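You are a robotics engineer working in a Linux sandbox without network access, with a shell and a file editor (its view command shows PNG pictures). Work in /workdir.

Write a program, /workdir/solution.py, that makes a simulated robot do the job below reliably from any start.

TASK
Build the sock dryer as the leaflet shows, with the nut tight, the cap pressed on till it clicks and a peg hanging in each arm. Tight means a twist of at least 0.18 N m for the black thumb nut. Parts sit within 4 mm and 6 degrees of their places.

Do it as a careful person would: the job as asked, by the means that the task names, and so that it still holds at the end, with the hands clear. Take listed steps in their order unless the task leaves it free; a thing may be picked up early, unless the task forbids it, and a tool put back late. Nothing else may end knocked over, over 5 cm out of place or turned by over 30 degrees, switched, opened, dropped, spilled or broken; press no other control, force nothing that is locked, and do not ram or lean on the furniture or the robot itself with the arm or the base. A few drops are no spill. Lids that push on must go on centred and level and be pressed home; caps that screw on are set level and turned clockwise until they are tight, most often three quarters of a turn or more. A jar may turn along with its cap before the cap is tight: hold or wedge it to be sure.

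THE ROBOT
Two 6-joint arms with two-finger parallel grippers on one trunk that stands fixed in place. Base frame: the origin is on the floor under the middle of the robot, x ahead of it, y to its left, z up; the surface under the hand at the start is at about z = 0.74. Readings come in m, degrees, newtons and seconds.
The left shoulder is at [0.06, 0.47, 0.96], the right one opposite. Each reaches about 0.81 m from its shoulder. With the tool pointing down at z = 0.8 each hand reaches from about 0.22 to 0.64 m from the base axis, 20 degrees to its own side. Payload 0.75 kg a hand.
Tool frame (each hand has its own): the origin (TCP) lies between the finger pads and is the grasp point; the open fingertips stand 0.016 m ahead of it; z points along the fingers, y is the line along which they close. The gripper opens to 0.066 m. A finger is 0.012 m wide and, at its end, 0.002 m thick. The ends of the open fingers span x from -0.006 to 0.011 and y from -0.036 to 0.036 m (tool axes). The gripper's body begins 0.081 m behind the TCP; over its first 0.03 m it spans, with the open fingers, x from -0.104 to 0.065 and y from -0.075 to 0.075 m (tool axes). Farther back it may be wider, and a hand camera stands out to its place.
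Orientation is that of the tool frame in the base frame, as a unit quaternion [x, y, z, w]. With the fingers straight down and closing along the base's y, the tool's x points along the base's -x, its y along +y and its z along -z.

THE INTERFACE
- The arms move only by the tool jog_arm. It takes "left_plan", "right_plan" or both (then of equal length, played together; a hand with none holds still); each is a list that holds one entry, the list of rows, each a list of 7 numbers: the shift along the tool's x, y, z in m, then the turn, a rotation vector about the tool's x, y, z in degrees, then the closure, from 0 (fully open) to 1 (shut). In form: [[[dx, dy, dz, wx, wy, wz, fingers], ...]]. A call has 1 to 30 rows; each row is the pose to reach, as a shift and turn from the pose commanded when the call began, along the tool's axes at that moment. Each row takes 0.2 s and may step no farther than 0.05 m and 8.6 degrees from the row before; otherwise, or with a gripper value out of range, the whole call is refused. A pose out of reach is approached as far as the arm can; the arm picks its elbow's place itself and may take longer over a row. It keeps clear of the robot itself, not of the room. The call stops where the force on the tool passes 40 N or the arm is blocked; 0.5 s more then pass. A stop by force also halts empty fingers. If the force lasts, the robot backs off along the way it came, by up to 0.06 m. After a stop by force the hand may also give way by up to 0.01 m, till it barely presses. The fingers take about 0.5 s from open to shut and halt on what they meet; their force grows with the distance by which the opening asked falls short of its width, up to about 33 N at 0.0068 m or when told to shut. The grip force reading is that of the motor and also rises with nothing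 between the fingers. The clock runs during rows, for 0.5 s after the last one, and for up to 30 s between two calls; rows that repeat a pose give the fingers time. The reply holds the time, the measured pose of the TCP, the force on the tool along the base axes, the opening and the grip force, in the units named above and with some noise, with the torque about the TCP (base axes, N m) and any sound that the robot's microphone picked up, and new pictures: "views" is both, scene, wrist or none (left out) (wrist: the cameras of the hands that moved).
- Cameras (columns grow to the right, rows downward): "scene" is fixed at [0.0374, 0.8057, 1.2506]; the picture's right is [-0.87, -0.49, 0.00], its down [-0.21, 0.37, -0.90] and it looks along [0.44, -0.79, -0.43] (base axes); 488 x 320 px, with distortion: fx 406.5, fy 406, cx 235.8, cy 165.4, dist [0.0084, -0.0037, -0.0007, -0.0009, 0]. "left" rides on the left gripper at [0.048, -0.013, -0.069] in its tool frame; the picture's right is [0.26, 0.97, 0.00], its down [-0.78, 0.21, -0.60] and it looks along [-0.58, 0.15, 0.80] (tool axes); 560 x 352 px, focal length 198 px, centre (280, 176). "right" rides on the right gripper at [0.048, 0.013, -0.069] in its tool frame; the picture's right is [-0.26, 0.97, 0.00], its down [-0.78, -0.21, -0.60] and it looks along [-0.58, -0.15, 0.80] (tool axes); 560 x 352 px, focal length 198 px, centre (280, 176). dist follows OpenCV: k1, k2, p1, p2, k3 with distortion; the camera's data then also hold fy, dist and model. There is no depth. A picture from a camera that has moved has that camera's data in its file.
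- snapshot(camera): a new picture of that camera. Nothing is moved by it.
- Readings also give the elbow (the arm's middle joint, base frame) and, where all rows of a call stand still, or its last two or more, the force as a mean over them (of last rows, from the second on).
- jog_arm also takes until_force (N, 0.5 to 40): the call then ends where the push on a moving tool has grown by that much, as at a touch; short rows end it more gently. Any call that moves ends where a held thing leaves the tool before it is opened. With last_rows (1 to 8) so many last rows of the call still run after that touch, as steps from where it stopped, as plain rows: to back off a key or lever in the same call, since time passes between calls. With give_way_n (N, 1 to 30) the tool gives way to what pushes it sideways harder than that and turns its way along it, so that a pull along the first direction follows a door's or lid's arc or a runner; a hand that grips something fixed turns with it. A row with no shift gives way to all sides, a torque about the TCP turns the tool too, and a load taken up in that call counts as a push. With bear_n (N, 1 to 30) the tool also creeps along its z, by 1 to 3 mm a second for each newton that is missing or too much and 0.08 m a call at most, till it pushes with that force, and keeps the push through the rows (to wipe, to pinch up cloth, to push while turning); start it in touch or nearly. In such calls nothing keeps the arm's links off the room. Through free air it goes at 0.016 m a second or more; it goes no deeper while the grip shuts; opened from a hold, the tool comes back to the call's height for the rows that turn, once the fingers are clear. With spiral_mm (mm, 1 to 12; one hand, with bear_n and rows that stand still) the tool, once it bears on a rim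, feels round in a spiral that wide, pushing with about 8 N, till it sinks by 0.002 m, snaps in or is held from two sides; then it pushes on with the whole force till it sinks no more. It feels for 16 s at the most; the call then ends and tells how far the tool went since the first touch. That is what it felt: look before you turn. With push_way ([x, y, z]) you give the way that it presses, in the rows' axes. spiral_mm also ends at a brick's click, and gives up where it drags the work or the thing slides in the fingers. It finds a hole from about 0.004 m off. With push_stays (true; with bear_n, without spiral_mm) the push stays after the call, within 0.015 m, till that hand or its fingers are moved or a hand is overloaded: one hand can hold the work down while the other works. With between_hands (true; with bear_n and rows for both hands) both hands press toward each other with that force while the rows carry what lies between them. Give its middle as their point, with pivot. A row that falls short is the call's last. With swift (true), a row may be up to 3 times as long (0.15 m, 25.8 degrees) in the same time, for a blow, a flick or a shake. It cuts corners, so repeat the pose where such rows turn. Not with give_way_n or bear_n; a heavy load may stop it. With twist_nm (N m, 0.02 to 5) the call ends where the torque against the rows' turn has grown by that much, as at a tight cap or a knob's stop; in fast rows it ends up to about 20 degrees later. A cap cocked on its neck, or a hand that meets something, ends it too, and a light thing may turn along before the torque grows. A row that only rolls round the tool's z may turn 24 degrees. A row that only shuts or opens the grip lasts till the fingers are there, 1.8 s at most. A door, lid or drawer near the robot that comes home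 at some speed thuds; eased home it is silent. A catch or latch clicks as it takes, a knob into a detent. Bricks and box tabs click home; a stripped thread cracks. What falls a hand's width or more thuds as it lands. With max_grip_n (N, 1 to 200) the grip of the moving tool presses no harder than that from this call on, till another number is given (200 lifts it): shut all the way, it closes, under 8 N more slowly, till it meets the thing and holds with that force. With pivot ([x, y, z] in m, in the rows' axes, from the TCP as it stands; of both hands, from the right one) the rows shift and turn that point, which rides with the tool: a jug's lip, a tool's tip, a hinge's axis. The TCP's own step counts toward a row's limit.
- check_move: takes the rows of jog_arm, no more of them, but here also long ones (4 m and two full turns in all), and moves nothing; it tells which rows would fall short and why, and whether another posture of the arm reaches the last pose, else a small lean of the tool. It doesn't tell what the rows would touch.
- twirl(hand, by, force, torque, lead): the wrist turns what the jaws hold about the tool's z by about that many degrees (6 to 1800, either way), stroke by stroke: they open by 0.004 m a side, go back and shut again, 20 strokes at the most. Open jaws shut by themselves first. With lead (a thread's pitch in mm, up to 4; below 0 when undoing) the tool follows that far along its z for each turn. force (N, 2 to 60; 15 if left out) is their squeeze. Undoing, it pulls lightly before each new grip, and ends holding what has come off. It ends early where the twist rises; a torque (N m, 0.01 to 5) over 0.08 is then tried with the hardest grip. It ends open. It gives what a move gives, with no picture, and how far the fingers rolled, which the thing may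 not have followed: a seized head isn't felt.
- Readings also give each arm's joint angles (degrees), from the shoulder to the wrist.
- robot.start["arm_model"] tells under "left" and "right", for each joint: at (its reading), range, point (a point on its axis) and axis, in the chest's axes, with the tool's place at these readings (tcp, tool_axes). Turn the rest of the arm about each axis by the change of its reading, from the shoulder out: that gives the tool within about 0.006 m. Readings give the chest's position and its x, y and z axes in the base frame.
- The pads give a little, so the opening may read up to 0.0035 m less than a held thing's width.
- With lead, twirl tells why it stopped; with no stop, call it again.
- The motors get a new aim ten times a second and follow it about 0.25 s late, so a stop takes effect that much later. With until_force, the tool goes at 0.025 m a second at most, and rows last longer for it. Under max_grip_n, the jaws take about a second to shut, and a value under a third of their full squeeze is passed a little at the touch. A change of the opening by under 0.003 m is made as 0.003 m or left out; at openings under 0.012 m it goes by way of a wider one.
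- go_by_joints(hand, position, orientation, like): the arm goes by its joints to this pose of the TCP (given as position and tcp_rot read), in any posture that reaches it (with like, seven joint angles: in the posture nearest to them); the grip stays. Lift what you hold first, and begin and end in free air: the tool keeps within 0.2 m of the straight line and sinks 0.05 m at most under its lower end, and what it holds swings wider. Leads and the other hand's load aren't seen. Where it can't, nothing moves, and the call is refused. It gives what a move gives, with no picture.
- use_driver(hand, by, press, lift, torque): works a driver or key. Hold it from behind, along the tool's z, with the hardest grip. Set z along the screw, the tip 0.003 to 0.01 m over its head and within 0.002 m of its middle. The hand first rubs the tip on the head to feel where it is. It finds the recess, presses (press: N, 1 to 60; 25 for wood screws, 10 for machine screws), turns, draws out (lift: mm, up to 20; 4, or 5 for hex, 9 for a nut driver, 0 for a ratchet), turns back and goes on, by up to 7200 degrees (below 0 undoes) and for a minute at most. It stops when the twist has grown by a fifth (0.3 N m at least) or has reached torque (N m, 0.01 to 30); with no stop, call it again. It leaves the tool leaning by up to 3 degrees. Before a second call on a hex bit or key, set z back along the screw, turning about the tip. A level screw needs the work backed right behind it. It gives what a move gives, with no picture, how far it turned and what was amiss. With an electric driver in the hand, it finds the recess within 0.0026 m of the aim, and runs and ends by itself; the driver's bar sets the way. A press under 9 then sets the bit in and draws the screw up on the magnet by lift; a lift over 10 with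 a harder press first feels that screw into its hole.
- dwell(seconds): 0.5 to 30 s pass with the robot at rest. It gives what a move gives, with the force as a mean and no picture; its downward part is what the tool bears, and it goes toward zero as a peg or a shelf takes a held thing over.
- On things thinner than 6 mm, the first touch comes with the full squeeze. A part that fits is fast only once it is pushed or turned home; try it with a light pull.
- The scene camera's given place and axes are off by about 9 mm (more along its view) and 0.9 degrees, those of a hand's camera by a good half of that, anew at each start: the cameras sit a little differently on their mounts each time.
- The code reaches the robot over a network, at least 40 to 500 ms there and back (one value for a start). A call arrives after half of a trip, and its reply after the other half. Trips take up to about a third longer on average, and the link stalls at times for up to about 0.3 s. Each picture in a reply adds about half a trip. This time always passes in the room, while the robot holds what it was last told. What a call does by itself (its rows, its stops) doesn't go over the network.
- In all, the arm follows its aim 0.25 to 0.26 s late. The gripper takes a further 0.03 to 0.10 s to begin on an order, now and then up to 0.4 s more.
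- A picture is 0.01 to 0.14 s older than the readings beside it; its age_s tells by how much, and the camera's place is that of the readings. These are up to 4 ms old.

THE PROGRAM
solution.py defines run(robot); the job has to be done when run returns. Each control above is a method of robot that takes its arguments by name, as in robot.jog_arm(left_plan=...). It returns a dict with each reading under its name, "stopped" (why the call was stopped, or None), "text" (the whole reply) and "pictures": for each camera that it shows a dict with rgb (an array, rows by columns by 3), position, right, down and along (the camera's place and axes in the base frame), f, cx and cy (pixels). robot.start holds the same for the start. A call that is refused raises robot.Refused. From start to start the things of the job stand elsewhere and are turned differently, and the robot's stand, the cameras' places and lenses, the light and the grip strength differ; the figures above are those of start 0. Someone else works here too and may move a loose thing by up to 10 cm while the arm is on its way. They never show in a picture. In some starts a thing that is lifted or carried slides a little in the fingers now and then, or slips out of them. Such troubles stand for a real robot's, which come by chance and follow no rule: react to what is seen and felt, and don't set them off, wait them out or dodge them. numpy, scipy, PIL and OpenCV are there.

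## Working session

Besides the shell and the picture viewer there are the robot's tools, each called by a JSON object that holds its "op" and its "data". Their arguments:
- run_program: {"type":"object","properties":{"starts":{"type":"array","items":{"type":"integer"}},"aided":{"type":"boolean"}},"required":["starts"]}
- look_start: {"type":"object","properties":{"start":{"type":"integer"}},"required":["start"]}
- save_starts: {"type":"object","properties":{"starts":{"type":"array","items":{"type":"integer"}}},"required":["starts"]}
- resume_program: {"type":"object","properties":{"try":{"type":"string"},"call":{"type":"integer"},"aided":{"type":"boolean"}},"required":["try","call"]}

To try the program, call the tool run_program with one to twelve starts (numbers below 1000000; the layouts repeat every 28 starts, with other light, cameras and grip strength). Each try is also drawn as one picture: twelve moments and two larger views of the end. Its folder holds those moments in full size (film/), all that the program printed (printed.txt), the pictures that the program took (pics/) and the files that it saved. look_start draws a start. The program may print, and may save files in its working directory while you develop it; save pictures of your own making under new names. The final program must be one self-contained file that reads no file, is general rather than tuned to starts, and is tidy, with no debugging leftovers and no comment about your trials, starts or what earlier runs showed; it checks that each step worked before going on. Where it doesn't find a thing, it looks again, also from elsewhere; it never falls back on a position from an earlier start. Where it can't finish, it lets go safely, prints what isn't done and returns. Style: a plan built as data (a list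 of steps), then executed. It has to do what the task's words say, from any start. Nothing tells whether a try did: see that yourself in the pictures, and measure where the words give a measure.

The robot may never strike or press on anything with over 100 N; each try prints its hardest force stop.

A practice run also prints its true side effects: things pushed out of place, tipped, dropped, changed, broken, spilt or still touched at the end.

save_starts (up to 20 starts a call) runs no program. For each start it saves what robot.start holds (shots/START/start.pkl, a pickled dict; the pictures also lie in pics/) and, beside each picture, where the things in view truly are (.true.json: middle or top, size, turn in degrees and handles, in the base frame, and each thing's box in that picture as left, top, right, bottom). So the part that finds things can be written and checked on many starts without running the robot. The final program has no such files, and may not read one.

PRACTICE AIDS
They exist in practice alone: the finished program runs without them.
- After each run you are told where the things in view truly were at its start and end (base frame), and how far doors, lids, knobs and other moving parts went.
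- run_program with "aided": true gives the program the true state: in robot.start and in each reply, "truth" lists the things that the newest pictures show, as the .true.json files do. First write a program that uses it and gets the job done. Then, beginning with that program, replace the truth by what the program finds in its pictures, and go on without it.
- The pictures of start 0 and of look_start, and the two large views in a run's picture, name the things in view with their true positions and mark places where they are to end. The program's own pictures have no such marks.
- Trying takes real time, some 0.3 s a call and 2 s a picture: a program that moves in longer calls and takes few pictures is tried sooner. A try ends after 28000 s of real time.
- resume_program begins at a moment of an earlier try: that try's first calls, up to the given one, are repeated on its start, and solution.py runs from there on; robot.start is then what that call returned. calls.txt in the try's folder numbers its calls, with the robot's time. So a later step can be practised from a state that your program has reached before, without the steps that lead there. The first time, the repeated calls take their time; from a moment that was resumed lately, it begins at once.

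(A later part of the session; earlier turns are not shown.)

```bash
cd /workdir; tail -62 runs/025_start0/trace.txt | grep -v '^ *File\|\^\^' | cut -c1-200
```

```text
   wind 548 4 0.43 [0.0, 0.07, 0.41] [7.7, 4.5, 0.3] 0.03 [-1.0, 1.1, 13.3] [([0.488, -0.081, 0.907], -91.0)]
   wind 549 5 0.4 [-0.06, 0.1, 0.39] [6.5, 4.6, 0.5] 0.0303 [-0.5, 0.8, 11.6] [([0.488, -0.081, 0.907], -91.0)]
   wind 550 6 0.36 [-0.03, 0.03, 0.34] [6.2, 4.7, -0.1] 0.0307 [0.2, -0.2, 12.7] [([0.488, -0.081, 0.907], -91.0)]
   wind 551 7 0.36 [0.02, 0.08, 0.35] [5.0, 2.9, 0.7] 0.0307 [-0.2, -0.4, 12.9] [([0.488, -0.081, 0.907], -91.0)]
   wind 552 8 0.32 [-0.02, 0.17, 0.31] [4.3, 2.2, 1.1] 0.0311 [-1.9, -0.6, 11.7] [([0.488, -0.081, 0.907], -91.0)]
   wind 553 9 0.28 [-0.06, 0.07, 0.27] [3.8, 2.0, 0.0] 0.0311 [0.1, -0.7, 11.9] [([0.488, -0.081, 0.907], -91.0)]
   wind 554 10 0.26 [-0.03, 0.13, 0.25] [4.0, 1.4, -0.4] 0.0311 [-0.3, 0.9, 11.6] [([0.488, -0.081, 0.907], -91.0)]
   wind 555 11 0.24 [-0.05, 0.12, 0.23] [3.8, 2.3, -0.2] 0.0311 [-1.1, 0.9, 12.0] [([0.488, -0.081, 0.907], -91.0)]
   wind 556 12 0.2 [0.05, 0.11, 0.19] [4.1, 2.8, 0.5] 0.0307 [-1.1, 0.3, 13.4] [([0.488, -0.081, 0.907], -91.0)]
   wind 557 13 0.12 [-0.06, 0.12, 0.11] [4.6, 1.8, 0.1] 0.0303 [0.6, -0.4, 11.4] [([0.488, -0.081, 0.907], -91.0)]
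   wind 558 17 0.08 [0.01, 0.11, 0.07] [3.4, 2.5, 0.6] 0.0292 [-0.7, 0.0, 12.0] [([0.488, -0.081, 0.907], -91.0)]
   wind 559 21 0.42 [-0.03, 0.1, 0.41] [4.3, 3.2, -0.1] 0.0296 [-0.2, 0.3, 12.1] [([0.488, -0.081, 0.907], -91.0)]
   wind 560 22 0.4 [-0.02, 0.08, 0.39] [5.2, 3.2, -0.1] 0.03 [-1.0, -0.1, 11.7] [([0.488, -0.081, 0.907], -91.0)]
   wind 561 23 0.33 [0.04, 0.09, 0.32] [3.7, 2.0, 0.8] 0.0303 [-1.2, 0.7, 12.3] [([0.488, -0.081, 0.907], -91.0)]
   wind 562 24 0.35 [0.05, -0.01, 0.35] [0.9, 0.5, -0.2] 0.0307 [-0.6, -0.3, 12.2] [([0.488, -0.081, 0.907], -91.0)]
   wind 563 25 0.29 [0.03, 0.02, 0.29] [-3.1, -2.6, 1.0] 0.0307 [0.6, -0.7, 12.3] [([0.488, -0.081, 0.907], -91.0)]
   wind 564 26 0.24 [-0.04, 0.14, 0.24] [-1.3, -2.5, -1.0] 0.0311 [0.8, 0.5, 10.6] [([0.488, -0.081, 0.907], -91.0)]
   wind 565 27 0.27 [0.1, 0.02, 0.27] [-1.1, -1.3, 0.5] 0.0311 [-0.2, -0.3, 12.2] [([0.488, -0.081, 0.907], -91.0)]
   wind 566 28 0.19 [0.04, 0.09, 0.19] [-2.2, -2.4, -0.4] 0.0311 [-0.1, -0.4, 12.9] [([0.488, -0.081, 0.907], -91.0)]
   wind 567 29 0.15 [0.07, -0.04, 0.15] [-0.8, -2.1, -0.5] 0.0311 [0.0, 0.4, 12.1] [([0.488, -0.081, 0.907], -91.0)]
   wind 568 30 0.08 [0.11, 0.0, 0.08] [-1.2, -1.5, -0.9] 0.0307 [-0.5, -0.4, 11.5] [([0.488, -0.081, 0.907], -91.0)]
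   wind 569 34 -0.0 [0.06, 0.02, 0.0] [-2.7, -1.7, 0.5] 0.0296 [0.1, 0.0, 11.6] [([0.488, -0.081, 0.907], -91.0)]
   wind 570 38 0.43 [0.14, -0.03, 0.43] [-2.4, -2.5, 0.5] 0.0292 [0.0, 0.1, 12.4] [([0.488, -0.081, 0.907], -91.0)]
   wind 571 39 0.39 [-0.05, 0.03, 0.39] [-1.7, -2.6, -0.3] 0.0296 [-0.8, 0.4, 12.0] [([0.488, -0.081, 0.907], -91.0)]
   wind 572 40 0.27 [-0.09, 0.11, 0.27] [-2.2, -1.5, 0.3] 0.03 [0.4, 0.2, 11.3] [([0.488, -0.081, 0.907], -91.0)]
   wind 573 41 0.39 [0.03, 0.02, 0.39] [-2.6, -2.7, 0.4] 0.0303 [-0.1, -0.1, 11.5] [([0.488, -0.081, 0.907], -91.0)]
   wind 574 42 0.36 [0.09, 0.0, 0.36] [-1.7, -3.0, -0.4] 0.0307 [-0.2, 1.0, 12.3] [([0.488, -0.081, 0.907], -91.0)]
   wind 575 43 0.36 [0.09, 0.01, 0.36] [-3.1, -3.4, -0.2] 0.0307 [0.0, -0.3, 12.3] [([0.488, -0.081, 0.907], -91.0)]
   wind 576 44 0.29 [0.15, 0.01, 0.28] [-2.6, -3.7, 0.3] 0.0311 [-0.8, 0.4, 11.3] [([0.488, -0.081, 0.907], -91.0)]
   wind 581 4 0.44 [0.02, 0.15, 0.44] [7.1, 5.7, -0.5] 0.03 [-0.6, 0.8, 13.2] [([0.488, -0.081, 0.907], -91.0)]
   wind 582 5 0.41 [0.0, 0.13, 0.41] [7.7, 6.6, 0.2] 0.03 [-0.2, -0.1, 12.4] [([0.488, -0.081, 0.907], -91.0)]
   wind 583 6 0.38 [0.0, 0.17, 0.38] [9.1, 6.9, -0.3] 0.0303 [-0.1, -0.3, 12.6] [([0.488, -0.081, 0.907], -91.0)]
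   wind 584 7 0.39 [0.04, 0.12, 0.4] [9.9, 8.6, -0.3] 0.0307 [0.9, -1.3, 11.0] [([0.488, -0.081, 0.907], -91.0)]
   wind 585 8 0.39 [0.07, 0.08, 0.4] [8.8, 7.2, 0.2] 0.0307 [0.5, -1.0, 10.4] [([0.487, -0.081, 0.907], -91.0)]
   wind 586 9 0.32 [0.01, -0.07, 0.33] [9.2, 8.1, 0.7] 0.0307 [1.8, -1.8, 9.4] [([0.487, -0.082, 0.907], -92.0)]
   wind 587 10 0.28 [0.1, 0.06, 0.29] [10.1, 8.8, 0.0] 0.0307 [0.2, -0.2, 9.7] [([0.487, -0.082, 0.907], -92.0)]
   wind 588 11 0.19 [0.09, 0.08, 0.19] [10.0, 9.1, 0.2] 0.03 [1.9, -0.9, 10.8] [([0.487, -0.082, 0.907], -92.0)]
   wind 589 12 0.14 [0.05, 0.0, 0.15] [11.5, 9.6, -1.6] 0.0296 [0.9, -1.6, 13.9] [([0.487, -0.083, 0.907], -92.0)]
   wind 590 13 0.18 [0.1, 0.01, 0.19] [11.2, 8.2, -1.5] 0.0292 [1.6, -1.3, 11.6] [([0.486, -0.083, 0.907], -92.0)]
   wind 591 14 0.14 [0.05, 0.04, 0.15] [10.8, 9.2, -0.6] 0.0289 [1.0, -1.9, 12.5] [([0.486, -0.083, 0.907], -93.0)]
   wind 592 15 0.2 [0.07, 0.01, 0.21] [11.2, 9.6, -0.2] 0.0289 [0.3, -1.2, 12.0] [([0.485, -0.084, 0.908], -93.0)]
   wind 593 16 0.2 [0.07, 0.0, 0.2] [10.8, 9.0, -0.5] 0.0285 [1.2, -0.8, 10.6] [([0.485, -0.084, 0.908], -93.0)]
   wind 594 17 0.18 [0.08, -0.14, 0.17] [9.3, 6.8, -2.2] 0.0285 [1.1, -0.7, 9.6] [([0.485, -0.086, 0.908], -94.0)]
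   wind 595 18 0.32 [0.08, 0.04, 0.3] [10.3, 8.3, -0.6] 0.0285 [1.1, -0.4, 9.2] [([0.485, -0.086, 0.908], -95.0)]
   wind 596 19 0.3 [0.09, -0.03, 0.28] [11.5, 8.4, -0.3] 0.0285 [1.8, -1.7, 8.5] [([0.485, -0.087, 0.908], -95.0)]
   wind 597 20 0.2 [0.09, -0.11, 0.18] [7.6, 5.4, -0.8] 0.0285 [1.4, -0.5, 8.9] [([0.484, -0.088, 0.908], -96.0)]
   wind 598 21 0.08 [-0.03, 0.0, 0.05] [8.5, 5.7, 0.3] 0.0278 [1.4, -1.2, 6.2] [([0.483, -0.089, 0.908], -96.0)]
   STOP 599 jog_arm stopped in row 4 (right hand): the held thing left the tool; the commanded pose is now the measured one
>> 599 Traceback (most recent call last):
    b.recover(); PLAN[k].action(b, PLAN[k]); checkpoint(b, f'{k:02d}')
    resisted = resisted + 1 if self.wind(arm, nut, path) else 0
    arm.go(path[last:done:-3][::-1])
    raise Setback(f'the {self.side} arm was stopped')
<run_path>.Setback: the right arm was stopped
```

```bash
cd /workdir; ls; wc -l src/*; cat src/a_math.py src/b_shapes.py src/c_models.py
```

```text
ba0.pkl
ck.py
ck_h014.pkl
ck_n019.pkl
conv.py
dev.py
ex6.py
ex7.py
ex_lib.py
geo0.py
kin0.py
lib1.py
mk.py
model0.py
mont.py
o1.txt
o2.txt
off.py
old
pics
runs
s1.py
s2.py
s3.py
s4.py
s5.py
s6.py
sh.py
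shots
solution.py
src
start0
t10.py
t11.py
t12.py
t13.py
t14.py
t15.py
t16.py
t17.py
t18.py
t19.py
t20.py
t21.py
t22.py
t23.py
t24.py
t25.py
t26.py
t8.py
t9.py
tab.py
v
  128 src/a_math.py
  152 src/b_shapes.py
   75 src/c_models.py
  218 src/d_arm.py
  219 src/e_vision.py
  156 src/f_search.py
  351 src/g_plan.py
  192 src/h_work.py
  291 src/i_build.py
   60 src/j_plan.py
 1842 total
from collections import namedtuple
from functools import cache, cached_property

import cv2
import numpy as np
from scipy.linalg import block_diag
from scipy.ndimage import uniform_filter
from scipy.sparse.csgraph import dijkstra
from scipy.spatial.transform import Rotation

DEG = np.pi / 180
EYE = np.eye(4)


# ---------------------------------------------------------------- poses (4 x 4, or stacks of them)

def turn(axis, angle):
    """Rotation about x, y or z (0, 1, 2)."""
    angle = np.asarray(angle, float)
    T = np.tile(EYE, angle.shape + (1, 1))
    i, j = (axis + 1) % 3, (axis + 2) % 3
    T[..., i, i] = T[..., j, j] = np.cos(angle)
    T[..., j, i] = np.sin(angle)
    T[..., i, j] = -T[..., j, i]
    return T


def at(x=0.0, y=0.0, z=0.0):
    """Translation."""
    p = np.stack(np.broadcast_arrays(x, y, z), -1)
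    T = np.tile(EYE, p.shape[:-1] + (1, 1))
    T[..., :3, 3] = p
    return T


def pose(six):
    """Pose from a shift and a rotation vector."""
    six = np.asarray(six, float)
    T = at(six[..., 0], six[..., 1], six[..., 2])
    T[..., :3, :3] = Rotation.from_rotvec(six[..., 3:].reshape(-1, 3)).as_matrix().reshape(six.shape[:-1] + (3, 3))
    return T


def six(T):
    """Shift and rotation vector of a pose."""
    w = Rotation.from_matrix(T[..., :3, :3].reshape(-1, 3, 3)).as_rotvec()
    return np.concatenate([T[..., :3, 3], w.reshape(T.shape[:-2] + (3,))], -1)


def inv(T):
    return np.linalg.inv(T)


def carry(T, points):
    """Points (n x 3) taken along by a pose."""
    return points @ np.swapaxes(T[..., :3, :3], -1, -2) + T[..., None, :3, 3]


def norm(v):
    return np.linalg.norm(v, axis=-1)


def apart(A, B):
    """Distance and angle between two poses."""
    d = six(inv(A) @ B)
    return norm(d[..., :3]), norm(d[..., 3:])


def near(A, B, distance, degrees):
    shift, angle = apart(A, B)
    return shift < distance and angle < degrees * DEG


def about(points, T):
    """The motion T, made about some points in place of the origin."""
    shift = at(*np.moveaxis(points, -1, 0))
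    return shift @ T @ inv(shift)


def blend(A, B, count):
    """Poses along the straight way from A (left out) to B."""
    return A @ pose(np.linspace(0, 1, count + 1)[1:, None] * six(inv(A) @ B))


def wrap(angle, period=2 * np.pi):
    return (angle + period / 2) % period - period / 2


def ramp(x, zero, one):
    return np.clip((x - zero) / (one - zero), 0, 1)


def grid(*axes):
    """All combinations of the given values, one array for each."""
    return [a.ravel() for a in np.meshgrid(*axes, indexing='ij')]


# ---------------------------------------------------------------- kinematics

UPPER_ARM, ELBOW_OFFSET, FOREARM, WRIST = 0.3, 0.05955, 0.3, 0.1998
LOW = np.array([-175, -104, 2, -175, -105, -175]) * DEG
HIGH = np.array([175, 70, 178, 175, 122, 175]) * DEG
FLANGE = at(WRIST) @ turn(1, 90 * DEG)
DOWN = turn(1, 180 * DEG)


def links(q, shoulder):
    """Frames of upper arm, forearm and tool."""
    upper = shoulder @ turn(2, q[..., 0]) @ turn(1, q[..., 1])
    fore = upper @ at(ELBOW_OFFSET, 0, UPPER_ARM) @ turn(1, q[..., 2] - 90 * DEG)
    tool = fore @ at(FOREARM) @ turn(0, q[..., 3]) @ turn(1, q[..., 4]) @ turn(0, q[..., 5]) @ FLANGE
    return upper, fore, tool


def joints_for(tool, shoulder):
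    """Both postures of the wrist that reach a pose (nan where it is out of reach)."""
    W = inv(shoulder) @ tool @ inv(FLANGE)
    x, y, z = np.moveaxis(W[..., :3, 3], -1, 0)
    r, upper = np.hypot(x, y), np.hypot(UPPER_ARM, ELBOW_OFFSET)
    d = np.hypot(r, z)
    cosine = (upper ** 2 + d ** 2 - FOREARM ** 2) / (2 * upper * d)
    lean = np.arctan2(r, z) - np.arccos(np.where(abs(cosine) < 1, cosine, np.nan))
    pitch = np.arctan2(upper * np.cos(lean) - z, r - upper * np.sin(lean))
    waist, lift = np.arctan2(y, x), lean - np.arctan2(ELBOW_OFFSET, UPPER_ARM)
    M = turn(1, -pitch) @ turn(2, -waist) @ W
    bend = np.arccos(np.clip(M[..., 0, 0], -1, 1))
    return np.stack([np.stack([waist, lift, pitch + 90 * DEG - lift, np.arctan2(s * M[..., 1, 0], -s * M[..., 2, 0]),
                               s * bend, np.arctan2(s * M[..., 0, 1], s * M[..., 0, 2])], -1) for s in (1, -1)])


# ---------------------------------------------------------------- shapes

ROOM = 0.03


def ring(radius, z, corners=36, x=0.0, y=0.0, start=0.0):
    a = start + np.arange(corners) * 2 * np.pi / corners
    return np.c_[x + radius * np.cos(a), y + radius * np.sin(a), np.full(corners, z)]


def oblong(x0, x1, y0, y1, z):
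    return np.array([[x0, y0, z], [x1, y0, z], [x1, y1, z], [x0, y1, z]], float)


def unit(v):
    return v / norm(v)[..., None]


def along(a, b, step):
    """Evenly spread points between a and b."""
    count = int(norm(b - a) / step + 0.37) + 1
    return a + (b - a) * ((np.arange(count) + 0.5) / count)[:, None]


def depth_in(solids, points):
    """How far each point lies inside each convex solid (below 0: outside)."""
    planes = solids.reshape(-1, 4).astype(np.float32)
    heights = planes[:, :3] @ points.T.astype(np.float32) + planes[:, 3:]
    return -heights.reshape(solids.shape[:2] + (-1,)).max(1).T


class Shape:
    """Edge samples (point, direction, two face normals, smooth?), skin samples (point, normal) and convex solids."""

    def __init__(self, step, colour=None):
        self.step, self.colour = step, colour
        self.edges, self.skin, self.solids, self.balls, self.corners = [], [], [], [], []

    def line(self, a, b, normal, other, smooth=False):
        self.edges += [[*p, *unit(b - a), *normal, *other, smooth] for p in along(a, b, self.step)]

    def hole(self, outline, up=1):
        for a, b in zip(outline, np.roll(outline, -1, 0)):
            self.line(a, b, (0, 0, up), (0, 0, up))
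        return self

    def loft(self, low, high, rims=(True, True), sides=True, solid=True):
        """A convex body between two level outlines."""
        count, middle = len(low), (low + high) / 2
        out = unit(np.cross(np.roll(middle, -1, 0) - middle, high - low))
        for i in range(count):
            j = (i + 1) % count
            for outline, up, drawn in zip((low, high), (-1, 1), rims):
                if drawn:
                    self.line(outline[i], outline[j], (0, 0, up), out[i])
            if sides:
                self.line(low[i], high[i], out[i - 1], out[i], count >= 12)
            for a, b in zip(along(low[i], high[i], 0.005), along(low[j], low[j] + high[i] - low[i], 0.005)):
                if count < 16 or i % 2:
                    self.skin += [[*p, *out[i]] for p in along(a, b, 0.005)]
        if solid:
            few = slice(None, None, max(1, count // 12))
            normals = np.r_[out[few], [[0, 0, -1], [0, 0, 1]]]
            planes = np.c_[normals, -(normals * np.r_[low[few], low[:1], high[:1]]).sum(1)]
            planes[:-2, 3] += 0.03 * norm(low[0] - low.mean(0)) * (count >= 12)
            self.solids.append(planes[np.arange(14) % len(planes)])
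            self.corners += [*low[few], *high[few]]
            self.balls.append([*middle.mean(0), norm(np.r_[low, high] - middle.mean(0)).max()])
            for outline, up in ((low, -1), (high, 1)):
                x, y = grid(*[along(outline[:, k].min()[None], outline[:, k].max()[None], 0.005)[:, 0] for k in (0, 1)])
                face = np.c_[x, y, np.full(len(x), outline[0, 2])]
                self.skin += [[*p, 0, 0, up] for p in face[depth_in(self.solids[-1][None], face)[:, 0] > -1e-4]]
        return self

    def box(self, x0, x1, y0, y1, z0, z1, **options):
        return self.loft(oblong(x0, x1, y0, y1, z0), oblong(x0, x1, y0, y1, z1), **options)

    def post(self, radius, z0, z1, corners=36, x=0.0, **options):
        return self.loft(ring(radius, z0, corners, x), ring(radius, z1, corners, x), **options)

    def done(self, bores=()):
        """Drops the samples that lie inside the body or over a bore (x, radius)."""
        for name in ('edges', 'skin', 'solids', 'balls', 'corners'):
            setattr(self, name, np.array(getattr(self, name), float))
        points, split = self.edges[:, :3], 4e-4 * (self.edges[:, 6:9] - self.edges[:, 9:12])
        buried = np.maximum(depth_in(self.solids, points + split), depth_in(self.solids, points - split)).max(1)
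        self.edges = self.edges[(buried < 1e-4) | (self.edges[:, 12] > 0)]
        keep = depth_in(self.solids, self.skin[:, :3] + 5e-4 * self.skin[:, 3:]).max(1) < 0
        for x, radius in bores:
            keep &= np.hypot(self.skin[:, 0] - x, self.skin[:, 1]) > radius
        self.skin = self.skin[keep]
        return self

    @cached_property
    def field(self):
        low, high = self.corners.min(0) - ROOM, self.corners.max(0) + ROOM
        cell = norm(high - low) / 150
        axes = [np.arange(a, b, cell) for a, b in zip(low, high)]
        depth = [depth_in(self.solids, np.transpose(grid([x], *axes[1:]))).max(1) for x in axes[0]]
        return low.astype(np.float32), np.float32(1 / cell), -np.reshape(depth, [len(a) for a in axes])

    def distance(self, points):
        """How near the nearest of these points comes to the shape, up to ROOM (below 0: inside)."""
        low, scale, values = self.field
        cells = (points - low) * scale + 0.5
        cells = cells[((cells >= 0) & (cells < values.shape)).all(1)].astype(np.int32)
        return values[tuple(cells.T)].min(initial=ROOM)


class Body:
    """Something with a pose T. It may ride on a base, and it may have a home pose from which it strays little."""
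    base = home = None

    def __init__(self, local, base=None):
        self.local, self.base = local, base

    @property
    def T(self):
        return self.base.T @ self.local if self.base else self.local

    @property
    def place(self):
        return self.T[:3, 3]

    def ride(self, base):
        self.local, self.base = inv(base.T) @ self.T if base else self.T, base
        return self

    def chain(self):
        return [self] + (self.base.chain() if self.base else [])


class Thing(Body):
    """A body with a shape."""

    def __init__(self, kind, local, base=None):
        super().__init__(local, base)
        self.kind, self.shape, self.rating = kind, SHAPES[kind], 0

    def skin(self):
        return np.c_[carry(self.T, self.shape.skin[:, :3]), self.shape.skin[:, 3:] @ self.T[:3, :3].T]

    def points(self):
        return carry(self.T, np.r_[self.shape.skin[:, :3], self.shape.corners])

    def solids(self):
        return self.shape.solids @ inv(self.T)

    def balls(self):
        return np.c_[carry(self.T, self.shape.balls[:, :3]), self.shape.balls[:, 3]]


# ---------------------------------------------------------------- the parts and the gripper

TABLE, BOARD = 0.740, 0.749
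BOARD_SPAN = (-0.195, 0.1345, -0.44, 0.4395)
BASE_RADIUS, BASE_TOP, HEXAGON_TOP, MAST_TOP = 0.071, 0.761, 0.926, 0.971
SOCKET, TENON, RING = 0.020, -0.051, 0.041


def make_parts():
    """Board, rim and mast have their origin under the mast, the parts at their middle."""
    board = Shape(0.008).box(*BOARD_SPAN, TABLE, BOARD, rims=(False, True), sides=False)
    board.skin = []
    for x in (0.0161, 0.0681):
        board.box(x - 0.004, x + 0.004, 0.1554, 0.4245, BOARD, 0.7696, rims=(False, True))
    board.box(0.0582, 0.0922, -0.4352, -0.1502, 0.7995, 0.8065)
    for y in (-0.4352, -0.158):
        board.box(0.0582, 0.0922, y, y + 0.0078, BOARD, 0.7995, rims=(False, False))

    rim = Shape(0.008).box(*BOARD_SPAN, TABLE, BOARD, rims=(False, True), sides=False).hole(ring(BASE_RADIUS, BASE_TOP, 60)[::-1])

    mast = Shape(0.004).post(BASE_RADIUS, BOARD, BASE_TOP, 60, rims=(False, True)).post(0.0068, 0.769, 0.924, 6, rims=(False, False))
    mast.loft(ring(BASE_RADIUS, BASE_TOP, 12), ring(0.01, 0.769, 12), rims=(False, False), sides=False)
    mast.post(0.0039, 0.928, MAST_TOP, 12, rims=(False, True))

    dish = Shape(0.003, 'teal').loft(ring(0.0395, -0.021, 60), ring(0.046, -0.0011, 60), solid=False).hole(ring(0.0427, -0.0011, 60))
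    dish.post(0.0395, -0.021, -0.0164, 60, rims=(False, False), sides=False).hole(ring(0.0394, -0.0164, 60))
    for a in np.arange(12) * 30 * DEG:
        wall = [carry(turn(2, a), oblong(r - 0.003, r - 0.001, -0.26 * r, 0.26 * r, z)) for r, z in ((0.0415, -0.0164), (0.045, -0.0011))]
        dish.loft(*wall, rims=(False, False), sides=False)
    dish.post(0.0127, -0.0164, 0.021, rims=(False, True)).hole(ring(0.007, 0.021, 24)).hole(ring(0.007, -0.021, 24), -1)

    sleeve = Shape(0.003, 'white').post(0.013, -0.021, 0.021).hole(ring(0.007, 0.021, 24)).hole(ring(0.007, -0.021, 24), -1)

    hub = Shape(0.003, 'teal').post(0.029, -0.0117, 0.0117, 48)
    hub.hole(ring(0.0069, 0.0117, 6, start=30 * DEG)).hole(ring(0.0069, -0.0117, 6, start=30 * DEG), -1)
    for a in np.arange(6) * 60 * DEG:
        hub.hole(carry(turn(2, a), oblong(SOCKET - 0.0045, SOCKET + 0.0045, -0.0045, 0.0045, 0.0117)))

    arm = Shape(0.003, 'white').box(-0.055, 0.03, -0.0046, 0.0046, 0.0031, 0.016).box(-0.055, -0.047, -0.0043, 0.0043, -0.0145, 0.0031)
    arm.post(0.0132, 0.0031, 0.016, x=RING).hole(ring(0.0074, 0.016, 24, RING)).hole(ring(0.0074, 0.0031, 24, RING), -1)

    disc = Shape(0.003, 'yellow').post(0.0271, -0.0047, 0.0047, 48).hole(ring(0.0042, 0.0047, 16)).hole(ring(0.0042, -0.0047, 16), -1)

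    nut = Shape(0.003, 'black').post(0.0156, -0.0018, 0.008).post(0.0075, -0.008, -0.0018, rims=(True, False)).hole(ring(0.004, 0.008, 16))

    cap = Shape(0.003, 'teal').post(0.0085, -0.010, 0.004, rims=(True, False)).loft(ring(0.0085, 0.004), ring(0.005, 0.01), rims=(False, True))

    peg = Shape(0.003, 'pink').post(0.011, 0.018, 0.0287).box(-0.0054, 0.0054, -0.0036, 0.0036, -0.018, 0.018, rims=(False, False))
    peg.loft(oblong(-0.0038, 0.0038, -0.0036, 0.0036, -0.03), oblong(-0.0054, 0.0054, -0.0036, 0.0036, -0.018), rims=(True, False))

    return dict(board=board.done(), rim=rim.done(), mast=mast.done(), dish=dish.done([(0, 0.008)]), sleeve=sleeve.done([(0, 0.008)]),
                hub=hub.done([(0, 0.008)]), arm=arm.done([(RING, 0.008)]), disc=disc.done([(0, 0.005)]),
                nut=nut.done([(0, 0.005)]), cap=cap.done(), peg=peg.done())


def make_hand():
    """One finger (its inner face at y = 0) and the gripper's body, in the tool frame."""
    tip, waist = oblong(-0.001, 0.011, 0, 0.002, 0.016), oblong(-0.013, 0.025, 0.004, 0.021, -0.04)
    bulge, root = oblong(-0.016, 0.034, 0.004, 0.026, -0.05), oblong(-0.018, 0.034, 0.005, 0.027, -0.063)
    finger = Shape(0.02).loft(waist, tip).loft(bulge, waist).loft(root, bulge).box(-0.018, 0.025, 0.005, 0.027, -0.081, -0.063)
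    body = Shape(0.02).box(-0.026, 0.03, -0.075, 0.075, -0.124, -0.081).box(-0.032, 0.032, -0.032, 0.032, -0.225, -0.124)
    body.box(-0.104, -0.026, -0.024, 0.024, -0.14, -0.094).box(0.03, 0.065, -0.025, 0.025, -0.09, -0.064)
    return dict(finger=finger.done(), palm=body.done())


def hand_at(tool, width):
    """Body and fingers of a gripper."""
    return [Thing('palm', tool)] + [Thing('finger', tool @ side @ at(0, width / 2)) for side in (EYE, np.diag([1.0, -1, 1, 1]))]


SHAPES = make_parts() | make_hand()
FINGER, PALM = SHAPES['finger'], SHAPES['palm']
OPEN, PAD = 0.066, np.array([0.005, 0, 0.011])
```

```bash
cd /workdir; cat src/d_arm.py; cat dev.py mk.py sh.py
```

```text
# ---------------------------------------------------------------- arms

SAG = np.array([0, 1.16, 1.03, 3, 1, 0]) * DEG
FRICTION = np.array([0.12, 0.275, 0.34, 0.15, 0.15, 0.15]) * DEG
FRICTION_PER_LOAD = np.array([0, 0.5, 0, 0, 1, 0]) * DEG
STIFFNESS = np.array([73, 260, 245, 41, 120, 10])
# How far an arm may be from its drawing: base pose, joint zeros, bending under load, camera mount.
ERROR_SIZES = np.r_[0.04, 0.04, 0.004, np.array([0.3, 0.3, 5, 0.6, 0.5, 0.5, 3.5, 2, 3, 0.1, 0.3, 0.5, 0.5, 0.8, 0.1]) * DEG,
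                    0.0035, 0.0035, 0.007, np.full(3, 0.35 * DEG)]
GRIP_FORCE = 30


class Setback(Exception):
    """A step didn't go as planned."""


def nudges(count):
    return np.r_[np.zeros((1, count)), np.eye(count) * 1e-5]


class Arm(Body):
    """One arm: its readings, its true kinematics as far as learnt, and moves that allow for sag and friction."""

    def __init__(self, robot, side):
        self.robot, self.side, self.way = robot, side, 1 if side == 'left' else -1
        self.signs = np.array([-self.way, 1, 1, -self.way, 1, -self.way])
        self.shoulder = at(0.06, 0.47 * self.way, 0.96)
        self.mount = at(0.0477, -0.0126 * self.way, -0.0685) @ turn(2, 165.17 * DEG * self.way) @ turn(1, 36.62 * DEG) @ turn(2, -90 * DEG)
        self.errors, self.drift, self.sightings = np.zeros(len(ERROR_SIZES)), EYE, []
        self.other = self.held = self.lost = self.command = self.way_out = None
        self.closure, self.slack, self.bias, self.sounds = 0.0, np.zeros(6), np.zeros(6), ''
        self.read(robot.start)

    @property
    def local(self):
        return self.tool(self.q)

    def slopes(self, q, point=np.zeros(3)):
        """Where a point of the tool is by the drawing, and how each joint moves it."""
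        places = (links(q[..., None, :] + nudges(6), self.shoulder)[2] @ [*point, 1])[..., :3]
        return places[..., 0, :], (places[..., 1:, :] - places[..., :1, :]) / 1e-5

    def read(self, reply):
        """Takes the joint angles from a reply, sharpened by its reading of the tool's place."""
        q = np.delete(reply[self.side + '_joint angles'], 2) * DEG * self.signs
        place, J = self.slopes(q)
        self.q = q + J @ np.linalg.solve(J.T @ J + np.eye(3) * 0.03, reply[self.side + '_position'] - place)
        self.width, self.force, self.torque = (reply[f'{self.side}_{name}'] for name in ('width', 'contact_force', 'torque'))

    def call(self, control, **arguments):
        try:
            reply = getattr(self.robot, control)(**arguments)
        except self.robot.Refused as refusal:
            self.command = None
            raise Setback(f'the {self.side} arm cannot go on ({refusal})')
        self.sounds += reply['text']
        if reply['stopped'] or any('out of reach' in key for key in reply):
            self.command = None
        for arm in (self, self.other):
            arm.read(reply)
        for arm in (self, self.other):
            if arm.held and (arm.width < max(0.3 * arm.grip - 0.002, 0.002) or arm is self and 'left the tool' in str(reply['stopped'])):
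                arm.lost, arm.held, arm.command, self.command = arm.held.ride(None), None, None, None
                raise Setback(f'the {arm.lost.kind} slipped out of the {arm.side} hand')
        return reply

    def loads(self, q):
        """Gravity's torque on each joint, as a lever of the hand's weight."""
        upper, fore, tool = links(q, self.shoulder)
        elbow, wrist, hand = fore[..., :3, 3], carry(fore, np.array([[FOREARM, 0, 0]]))[..., 0, :], tool[..., :3, 3]
        hand = (hand + wrist) / 2 - wrist
        roll = fore @ turn(0, q[..., 3])
        levers = [(upper[..., :3, 1], hand + 1.6 * (wrist - elbow) + 2.6 * (elbow - upper[..., :3, 3])),
                  (upper[..., :3, 1], hand + 1.6 * (wrist - elbow)), (fore[..., :3, 0], hand), (roll[..., :3, 1], hand)]
        torques = [axis[..., 1] * lever[..., 0] - axis[..., 0] * lever[..., 1] for axis, lever in levers]
        return np.stack([0 * torques[0], *torques, 0 * torques[0]], -1)

    def frames(self, q, errors=None):
        """Where upper arm, forearm and tool truly are at these readings."""
        e = self.errors if errors is None else errors
        return links(q + e[..., 6:12] + e[..., 12:18] * self.loads(q), self.drift @ self.shoulder @ pose(e[..., :6]))

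    def tool(self, q):
        return self.frames(q)[2]

    def camera(self, q, errors=None):
        e = self.errors if errors is None else errors
        return self.frames(q, e)[2] @ self.mount @ pose(e[..., 18:])

    def learn(self):
        """Fits the arm's errors to the camera poses that the pictures have shown."""
        q, seen, weights = map(np.array, zip(*self.sightings))
        self.drift = EYE
        for _ in range(4):
            miss = six(inv(self.camera(q, self.errors + nudges(len(self.errors))[:, None])) @ seen)
            J = np.moveaxis(miss[0] - miss[1:], 0, -1) / 1e-5
            surprise = np.einsum('ni,nij,nj->n', miss[0], weights, miss[0])
            JW = np.swapaxes(J, 1, 2) @ weights / (1 + surprise / max(12, 2 * np.median(surprise)))[:, None, None]
            self.errors = self.errors + np.linalg.solve((JW @ J).sum(0) + np.diag(ERROR_SIZES ** -2),
                                                        (JW @ miss[0][..., None]).sum(0)[:, 0] - self.errors / ERROR_SIZES ** 2)

    def postures(self, tool):
        """The readings at which the tool truly has this pose, for both postures of the wrist."""
        q = joints_for(tool, self.drift @ self.shoulder @ pose(self.errors[:6])) - self.errors[6:12]
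        return q - self.errors[12:18] * self.loads(q - self.errors[12:18] * self.loads(q))

    def points(self, q, width=None):
        """The whole arm, with what it holds, as an obstacle."""
        upper, fore, tool = self.frames(q)
        rod = np.concatenate([ring(0.038, z, 10) for z in np.linspace(0, 0.3, 16)])
        hand = [thing.points()[::3] for thing in hand_at(tool, width or self.width)]
        load = [Thing(self.held.kind, tool @ self.held.local).points()] if self.held else []
        return np.concatenate([*hand, *load, carry(upper, rod), carry(fore @ turn(1, 90 * DEG), rod)])

    def between(self, path, step):
        """The path, cut into pieces over which no part of the hand goes farther than the step."""
        out = [path[0]]
        for a, b in zip(path, path[1:]):
            tools = links(np.linspace(a, b, 9), self.shoulder)[2]
            shift, angle = apart(tools[:-1], tools[1:])
            size = max(8 * shift.max() / step, 8 * angle.max() / (step * 2.9), abs(b - a).max() / (step * 4.5))
            out += list(np.linspace(a, b, int(size) + 2)[1:])
        return np.array(out)

    def trace(self, tools, q):
        """The postures that lead on from q along a row of tool poses, or None where the arm can't follow them smoothly."""
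        path = [q]
        for both in np.swapaxes(self.postures(np.array(tools)), 0, 1):
            path.append(min(path[-1] + wrap(both - path[-1]), key=lambda q: abs(q - path[-1]).sum()))
        path = np.array(path)
        return path[1:] if ((path[1:] > LOW) & (path[1:] < HIGH)).all() and abs(np.diff(path, axis=0)).max() < 25 * DEG else None

    def line(self, q, tools, step=0.008):
        """The postures that lead on from q through some tool poses in straight lines."""
        line = [self.tool(q)]
        for T in tools:
            shift, angle = apart(line[-1], T)
            line += list(blend(line[-1], T, int(max(shift, 0.3 * angle) / step) + 1))
        path = self.trace(line[1:], q)
        if path is None:
            raise Setback(f'the {self.side} arm cannot reach that far')
        return path

    def anchor(self):
        """After a stop the commanded pose is unknown: commands the pose where the arm stands."""
        if self.command is None:
            aim = self.q - SAG * self.loads(self.q) + self.bias
            T = links(aim, self.shoulder)[2]
            self.call('go_by_joints', hand=self.side, position=T[:3, 3].tolist(), like=np.insert(aim * self.signs / DEG, 2, 0).tolist(),
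                      orientation=Rotation.from_matrix(T[:3, :3]).as_quat().tolist())
            self.command, self.slack = aim, np.zeros(6)

    def play(self, aims, step=0.045, **options):
        """Commands a row of postures. Tells whether all of them ran."""
        self.anchor()
        aims = self.between([self.command, *aims], step)[1:]
        for i in range(0, len(aims), 30):
            part, start = aims[i:i + 30], links(self.command, self.shoulder)[2]
            rows = np.c_[six(inv(start) @ links(part, self.shoulder)[2]) / [1, 1, 1, DEG, DEG, DEG], np.full(len(part), self.closure)]
            self.command = part[-1]
            self.call('jog_arm', **{self.side + '_plan': [rows.tolist()]}, **options)
            if self.command is None:
                return False
        return True

    def follow(self, path, step=0.035, **options):
        """Makes the soft joints follow straight pieces between postures. Tells whether they were not stopped."""
        self.anchor()
        path, aims = self.between([self.q, *path], step), []
        for before, q, load in zip(path, path[1:], self.loads(path[1:])):
            self.slack = np.clip(self.slack + (q - before) / (0.08 * DEG), -1, 1)
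            aims.append(q - SAG * load + (FRICTION + FRICTION_PER_LOAD * abs(load)) * self.slack + self.bias)
        return self.play([*aims, aims[-1]], **options)

    def go(self, path):
        if not self.follow(path):
            raise Setback(f'the {self.side} arm was stopped')

    def glide(self, *tools, step=0.008):
        self.go(self.line(self.q, tools, step))

    def settle(self, tool, tolerance, tries=3):
        """Goes to a pose in free air and corrects till the readings show it there."""
        for _ in range(tries):
            path = self.line(self.q, [tool])
            self.go(path)
            self.bias = np.clip(self.bias + 0.5 * (path[-1] - self.q), -0.5 * DEG, 0.5 * DEG)
            if norm((self.place - tool[:3, 3]) * [1, 1, 0.5]) < tolerance:
                break

    def push(self, tools, point, forces, step=0.006):
        """Aims at these poses, and so much beyond them that a point of the tool pushes with these forces."""
        path = np.array([self.line(self.q, [tool], 0.02)[-1] for tool in tools])
        give = (self.slopes(path, point)[1] @ np.array(forces, float)[..., None])[..., 0] / STIFFNESS
        return self.play(path - SAG * self.loads(path) + self.bias + give, step)

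    def fingers(self, width, force=200):
        """Opens to a width, or at 0 grips with a force."""
        self.anchor()
        self.closure = 1 - min(width / OPEN, 1)
        self.play([self.command], max_grip_n=force)

    def take(self, part, aim, grasp, width):
        """Grips a part, having aimed the tool at a pose. Tells whether it is between the fingers."""
        miss = pose(six(about(-PAD, inv(self.T) @ aim)) * [1, 0, 1, 0, 1, 0])
        self.fingers(0, GRIP_FORCE)
        self.call('dwell', seconds=0.5)
        if max(width - 0.007, 0.003) < self.width < width + 0.003:
            self.held, self.grip = part, width
            part.base, part.local, part.home = self, about(PAD, miss) @ inv(grasp), None
        return self.held is part

    def release(self, width):
        part, self.held = self.held.ride(None), None
        self.fingers(width)
        return part


import pickle, time, traceback, os, io, base64
np.set_printoptions(precision=3, suppress=True, linewidth=200)
LOG = None
def say(*a):
    print(*a, file=LOG, flush=True) if LOG else print(*a)
class Rec:
    def __init__(s, robot, n0=0): s.r, s.start, s.Refused, s.log, s.n, s.t = robot, robot.start, robot.Refused, [], n0, 0
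    def __getattr__(s, name):
        if name.startswith('__'): raise AttributeError(name)
        def f(**kw):
            r = getattr(s.r, name)(**kw); s.n += 1; s.t = r.get('time_s', s.t)
            s.log.append((s.n, name, kw, {k: ({c: {**p, 'rgb': cv2.imencode('.png', p['rgb'])[1]} for c, p in v.items()} if k == 'pictures' else v) for k, v in r.items()}))
            if r.get('stopped'): say('   STOP', s.n, name, r['stopped'])
            for k in r:
                if 'sound' in k or 'reach' in k: say('   NOTE', s.n, k, r[k])
            return r
        return f
def fmt(T): return np.round(six(T) / [.001, .001, .001, DEG, DEG, DEG], 1)
def overlay(p, things, free, sc=2):
    im = cv2.resize(np.clip(p.tones[..., ::-1], 0, 255).astype(np.uint8), None, fx=sc, fy=sc, interpolation=cv2.INTER_CUBIC)
    for t in things:
        for u in p.project(carry(t.T, p.outline(t, things)[:, :3]))[0]:
            cv2.circle(im, tuple(np.round((u + .5) * sc - .5).astype(int)), 1, (0, 0, 255) if t is free else (0, 255, 0), -1)
    return im
def wrap_method(cls, name):
    def deco(f):
        old = getattr(cls, name); setattr(cls, name, lambda self, *a, **k: f(old, self, *a, **k))
    return deco
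@wrap_method(Workplace, 'sight')
def _(old, self, pictures, part=None, *a, **k):
    T, S, t = part and part.T, self.stand.T, time.time()
    old(self, pictures, part, *a, **k)
    say('   sight', self.robot.n, f'{part.kind} {part.rating:.2f} {fmt(inv(T) @ part.T)}' if part else '', f'stand {self.stand.rating:.2f}', fmt(inv(self.layout) @ self.stand.T)[[0, 1, 5]],
        *[f'{p.arm.side[0]} {1000 * apart(p.T, p.home)[0]:.1f}' for p in pictures], f'{time.time() - t:.1f}s')
    things = list(dict.fromkeys([*self.things(), *[part] * bool(part)]))
    cv2.imwrite(f'o{self.robot.n:04d}.jpg', np.hstack([overlay(p, things, part) for p in pictures[:2]]), [cv2.IMWRITE_JPEG_QUALITY, 75])
@wrap_method(Workplace, 'gather')
def _(old, self, pictures, kinds):
    n = len(self.loose); old(self, pictures, kinds)
    say('   gather', self.robot.n, len(pictures), *[f'{t.kind}:{t.rating:.2f}' + (f'@{np.round(t.place, 3)} up {t.T[2, 2]:.1f}' if len(kinds) == 1 else '') for t in self.loose[n:]], 'missing', [k for k in COUNTS if self.missing(k)])
@wrap_method(Chooser, 'from_table')
def _(old, self, parts):
    t = time.time(); c = old(self, parts)
    if c: say(f'   pick {time.time() - t:.1f}s', c.arm.side, 'w', c.width, 'part', np.round(c.part.place, 3), 'pad', np.round(carry(c.aim, PAD[None])[0], 3), 'z', np.round(c.arm.tool(c.q)[:3, 2], 2), 'q', np.round(c.q / DEG))
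    return c
@wrap_method(Chooser, 'from_hand')
def _(old, self, arm):
    t = time.time(); c = old(self, arm)
    say(f'   from_hand {time.time() - t:.1f}s', arm.side, c and (c[0], (np.round(c[1][0] / DEG), np.round(c[1][1][2, 3], 3)) if not c[0] else (np.round(carry(c[1][0], PAD[None])[0], 3), c[1][1])))
    return c
@wrap_method(Arm, 'take')
def _(old, self, part, aim, grasp, width):
    m = fmt(inv(self.T) @ aim); r = old(self, part, aim, grasp, width); say('   take', self.robot.n, self.side, r, width, self.width, m); return r
@wrap_method(Builder, 'rub')
def _(old, self, arm, goal, radius):
    a = offset(arm.held, goal)[0]; old(self, arm, goal, radius); say('   rub', self.robot.n, round(radius * 1000, 1), np.round(1000 * a, 1), np.round(1000 * offset(arm.held, goal)[0], 1))
@wrap_method(Builder, 'lower')
def _(old, self, arm, goal, *a):
    s = offset(arm.held, goal)[0]; r = old(self, arm, goal, *a); say('   lower', self.robot.n, r, np.round(1000 * s, 1), np.round(1000 * offset(arm.held, goal)[0], 1)); return r
@wrap_method(Builder, 'accept')
def _(old, self, step, part, goal):
    s, l = offset(part, goal); r = old(self, step, part, goal); say('   accept', r, np.round(1000 * s, 1), round(l / DEG, 1), round(part.rating, 2)); return r
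class Pk(pickle.Pickler):
    def persistent_id(s, o):
        if isinstance(o, Rec): return ('robot',)
        if isinstance(o, Shape): return ('shape', next(k for k, v in SHAPES.items() if v is o))
        if isinstance(o, type) and globals().get(o.__name__) is o and o.__name__ in ('Builder', 'Arm', 'Thing', 'Body'): return ('class', o.__name__)
def checkpoint(b, name):
    with open(f'ck_{name}.pkl', 'wb') as f: Pk(f).dump((b, b.robot.n))
    say('CK', name, 'call', b.robot.n, 't', round(b.robot.t), time.strftime('%H:%M:%S'))
def restore(data, rec):
    u = pickle.Unpickler(io.BytesIO(data)); u.persistent_load = lambda i: rec if i[0] == 'robot' else SHAPES[i[1]] if i[0] == 'shape' else globals()[i[1]]
    b, rec.n = u.load()
    return b
_print = print
def steps(b, first=0, last=99):
    for i, step in list(enumerate(PLAN))[first:last]:
        ok = attempt(b, step)
        checkpoint(b, f'{i:02d}')
        if not ok: print('FAILED', i, step.name); break
    else: print('DONE', round(b.robot.t))
    attempt(b, Step('clear', clear_hands))
def run(robot):
    global LOG, print
    LOG = open('trace.txt', 'w')
    def print(*a, **k):
        _print(*a, **k)
        if 'file' not in k: _print('>>', rec.n, *a, file=LOG, flush=True)
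    rec = Rec(robot)
    try:
        b = restore(base64.b64decode(RESUME), rec) if RESUME else Builder(rec)
        if RESUME: [a.read(robot.start) for a in b.arms]
        script(b)
    except Exception:
        print(traceback.format_exc(-4)[-1200:])
    pickle.dump((rec.log, robot.start), open('log.pkl', 'wb'))
def DEBUG(b, arm, done, twist):
    r = b.robot.log[-1][3]
    say('   wind', b.robot.n, done, round(twist, 2), arm.torque, arm.force, arm.width, arm.other.force, [(t['centre'], t['yaw']) for t in r.get('truth', []) if 'nut' in t['name'] or 'hub' in t['name']])
import sys,glob,base64
src=''.join(open(f).read() for f in sorted(glob.glob('src/[a-k]_*.py')))
res=base64.b64encode(open(sys.argv[2],'rb').read()).decode() if len(sys.argv)>2 else ''
open('solution.py','w').write(src+open('dev.py').read()+f'\nRESUME={res!r}\n'+open(sys.argv[1]).read())
compile(open('solution.py').read(),'solution.py','exec')
import sys,cv2,numpy as np,glob
run=glob.glob(f'runs/{sys.argv[1]}*')[0] if not sys.argv[1].startswith('runs') else sys.argv[1]
sc=0.7
ims=[]
for n in sys.argv[2:]:
    if n.startswith('s='): sc=float(n[2:]); continue
    im=cv2.imread(f'{run}/o{int(n):04d}.jpg')
    for k in range(im.shape[1]//1120):
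        t=cv2.resize(im[:,k*1120:(k+1)*1120],None,fx=sc,fy=sc,interpolation=cv2.INTER_AREA); cv2.putText(t,n,(5,20),0,.7,(0,255,255),2); ims.append(t)
ims+=[0*ims[0]]*(len(ims)%2)
cv2.imwrite('v/a.png',np.vstack([np.hstack(ims[i:i+2]) for i in range(0,len(ims),2)]))
```

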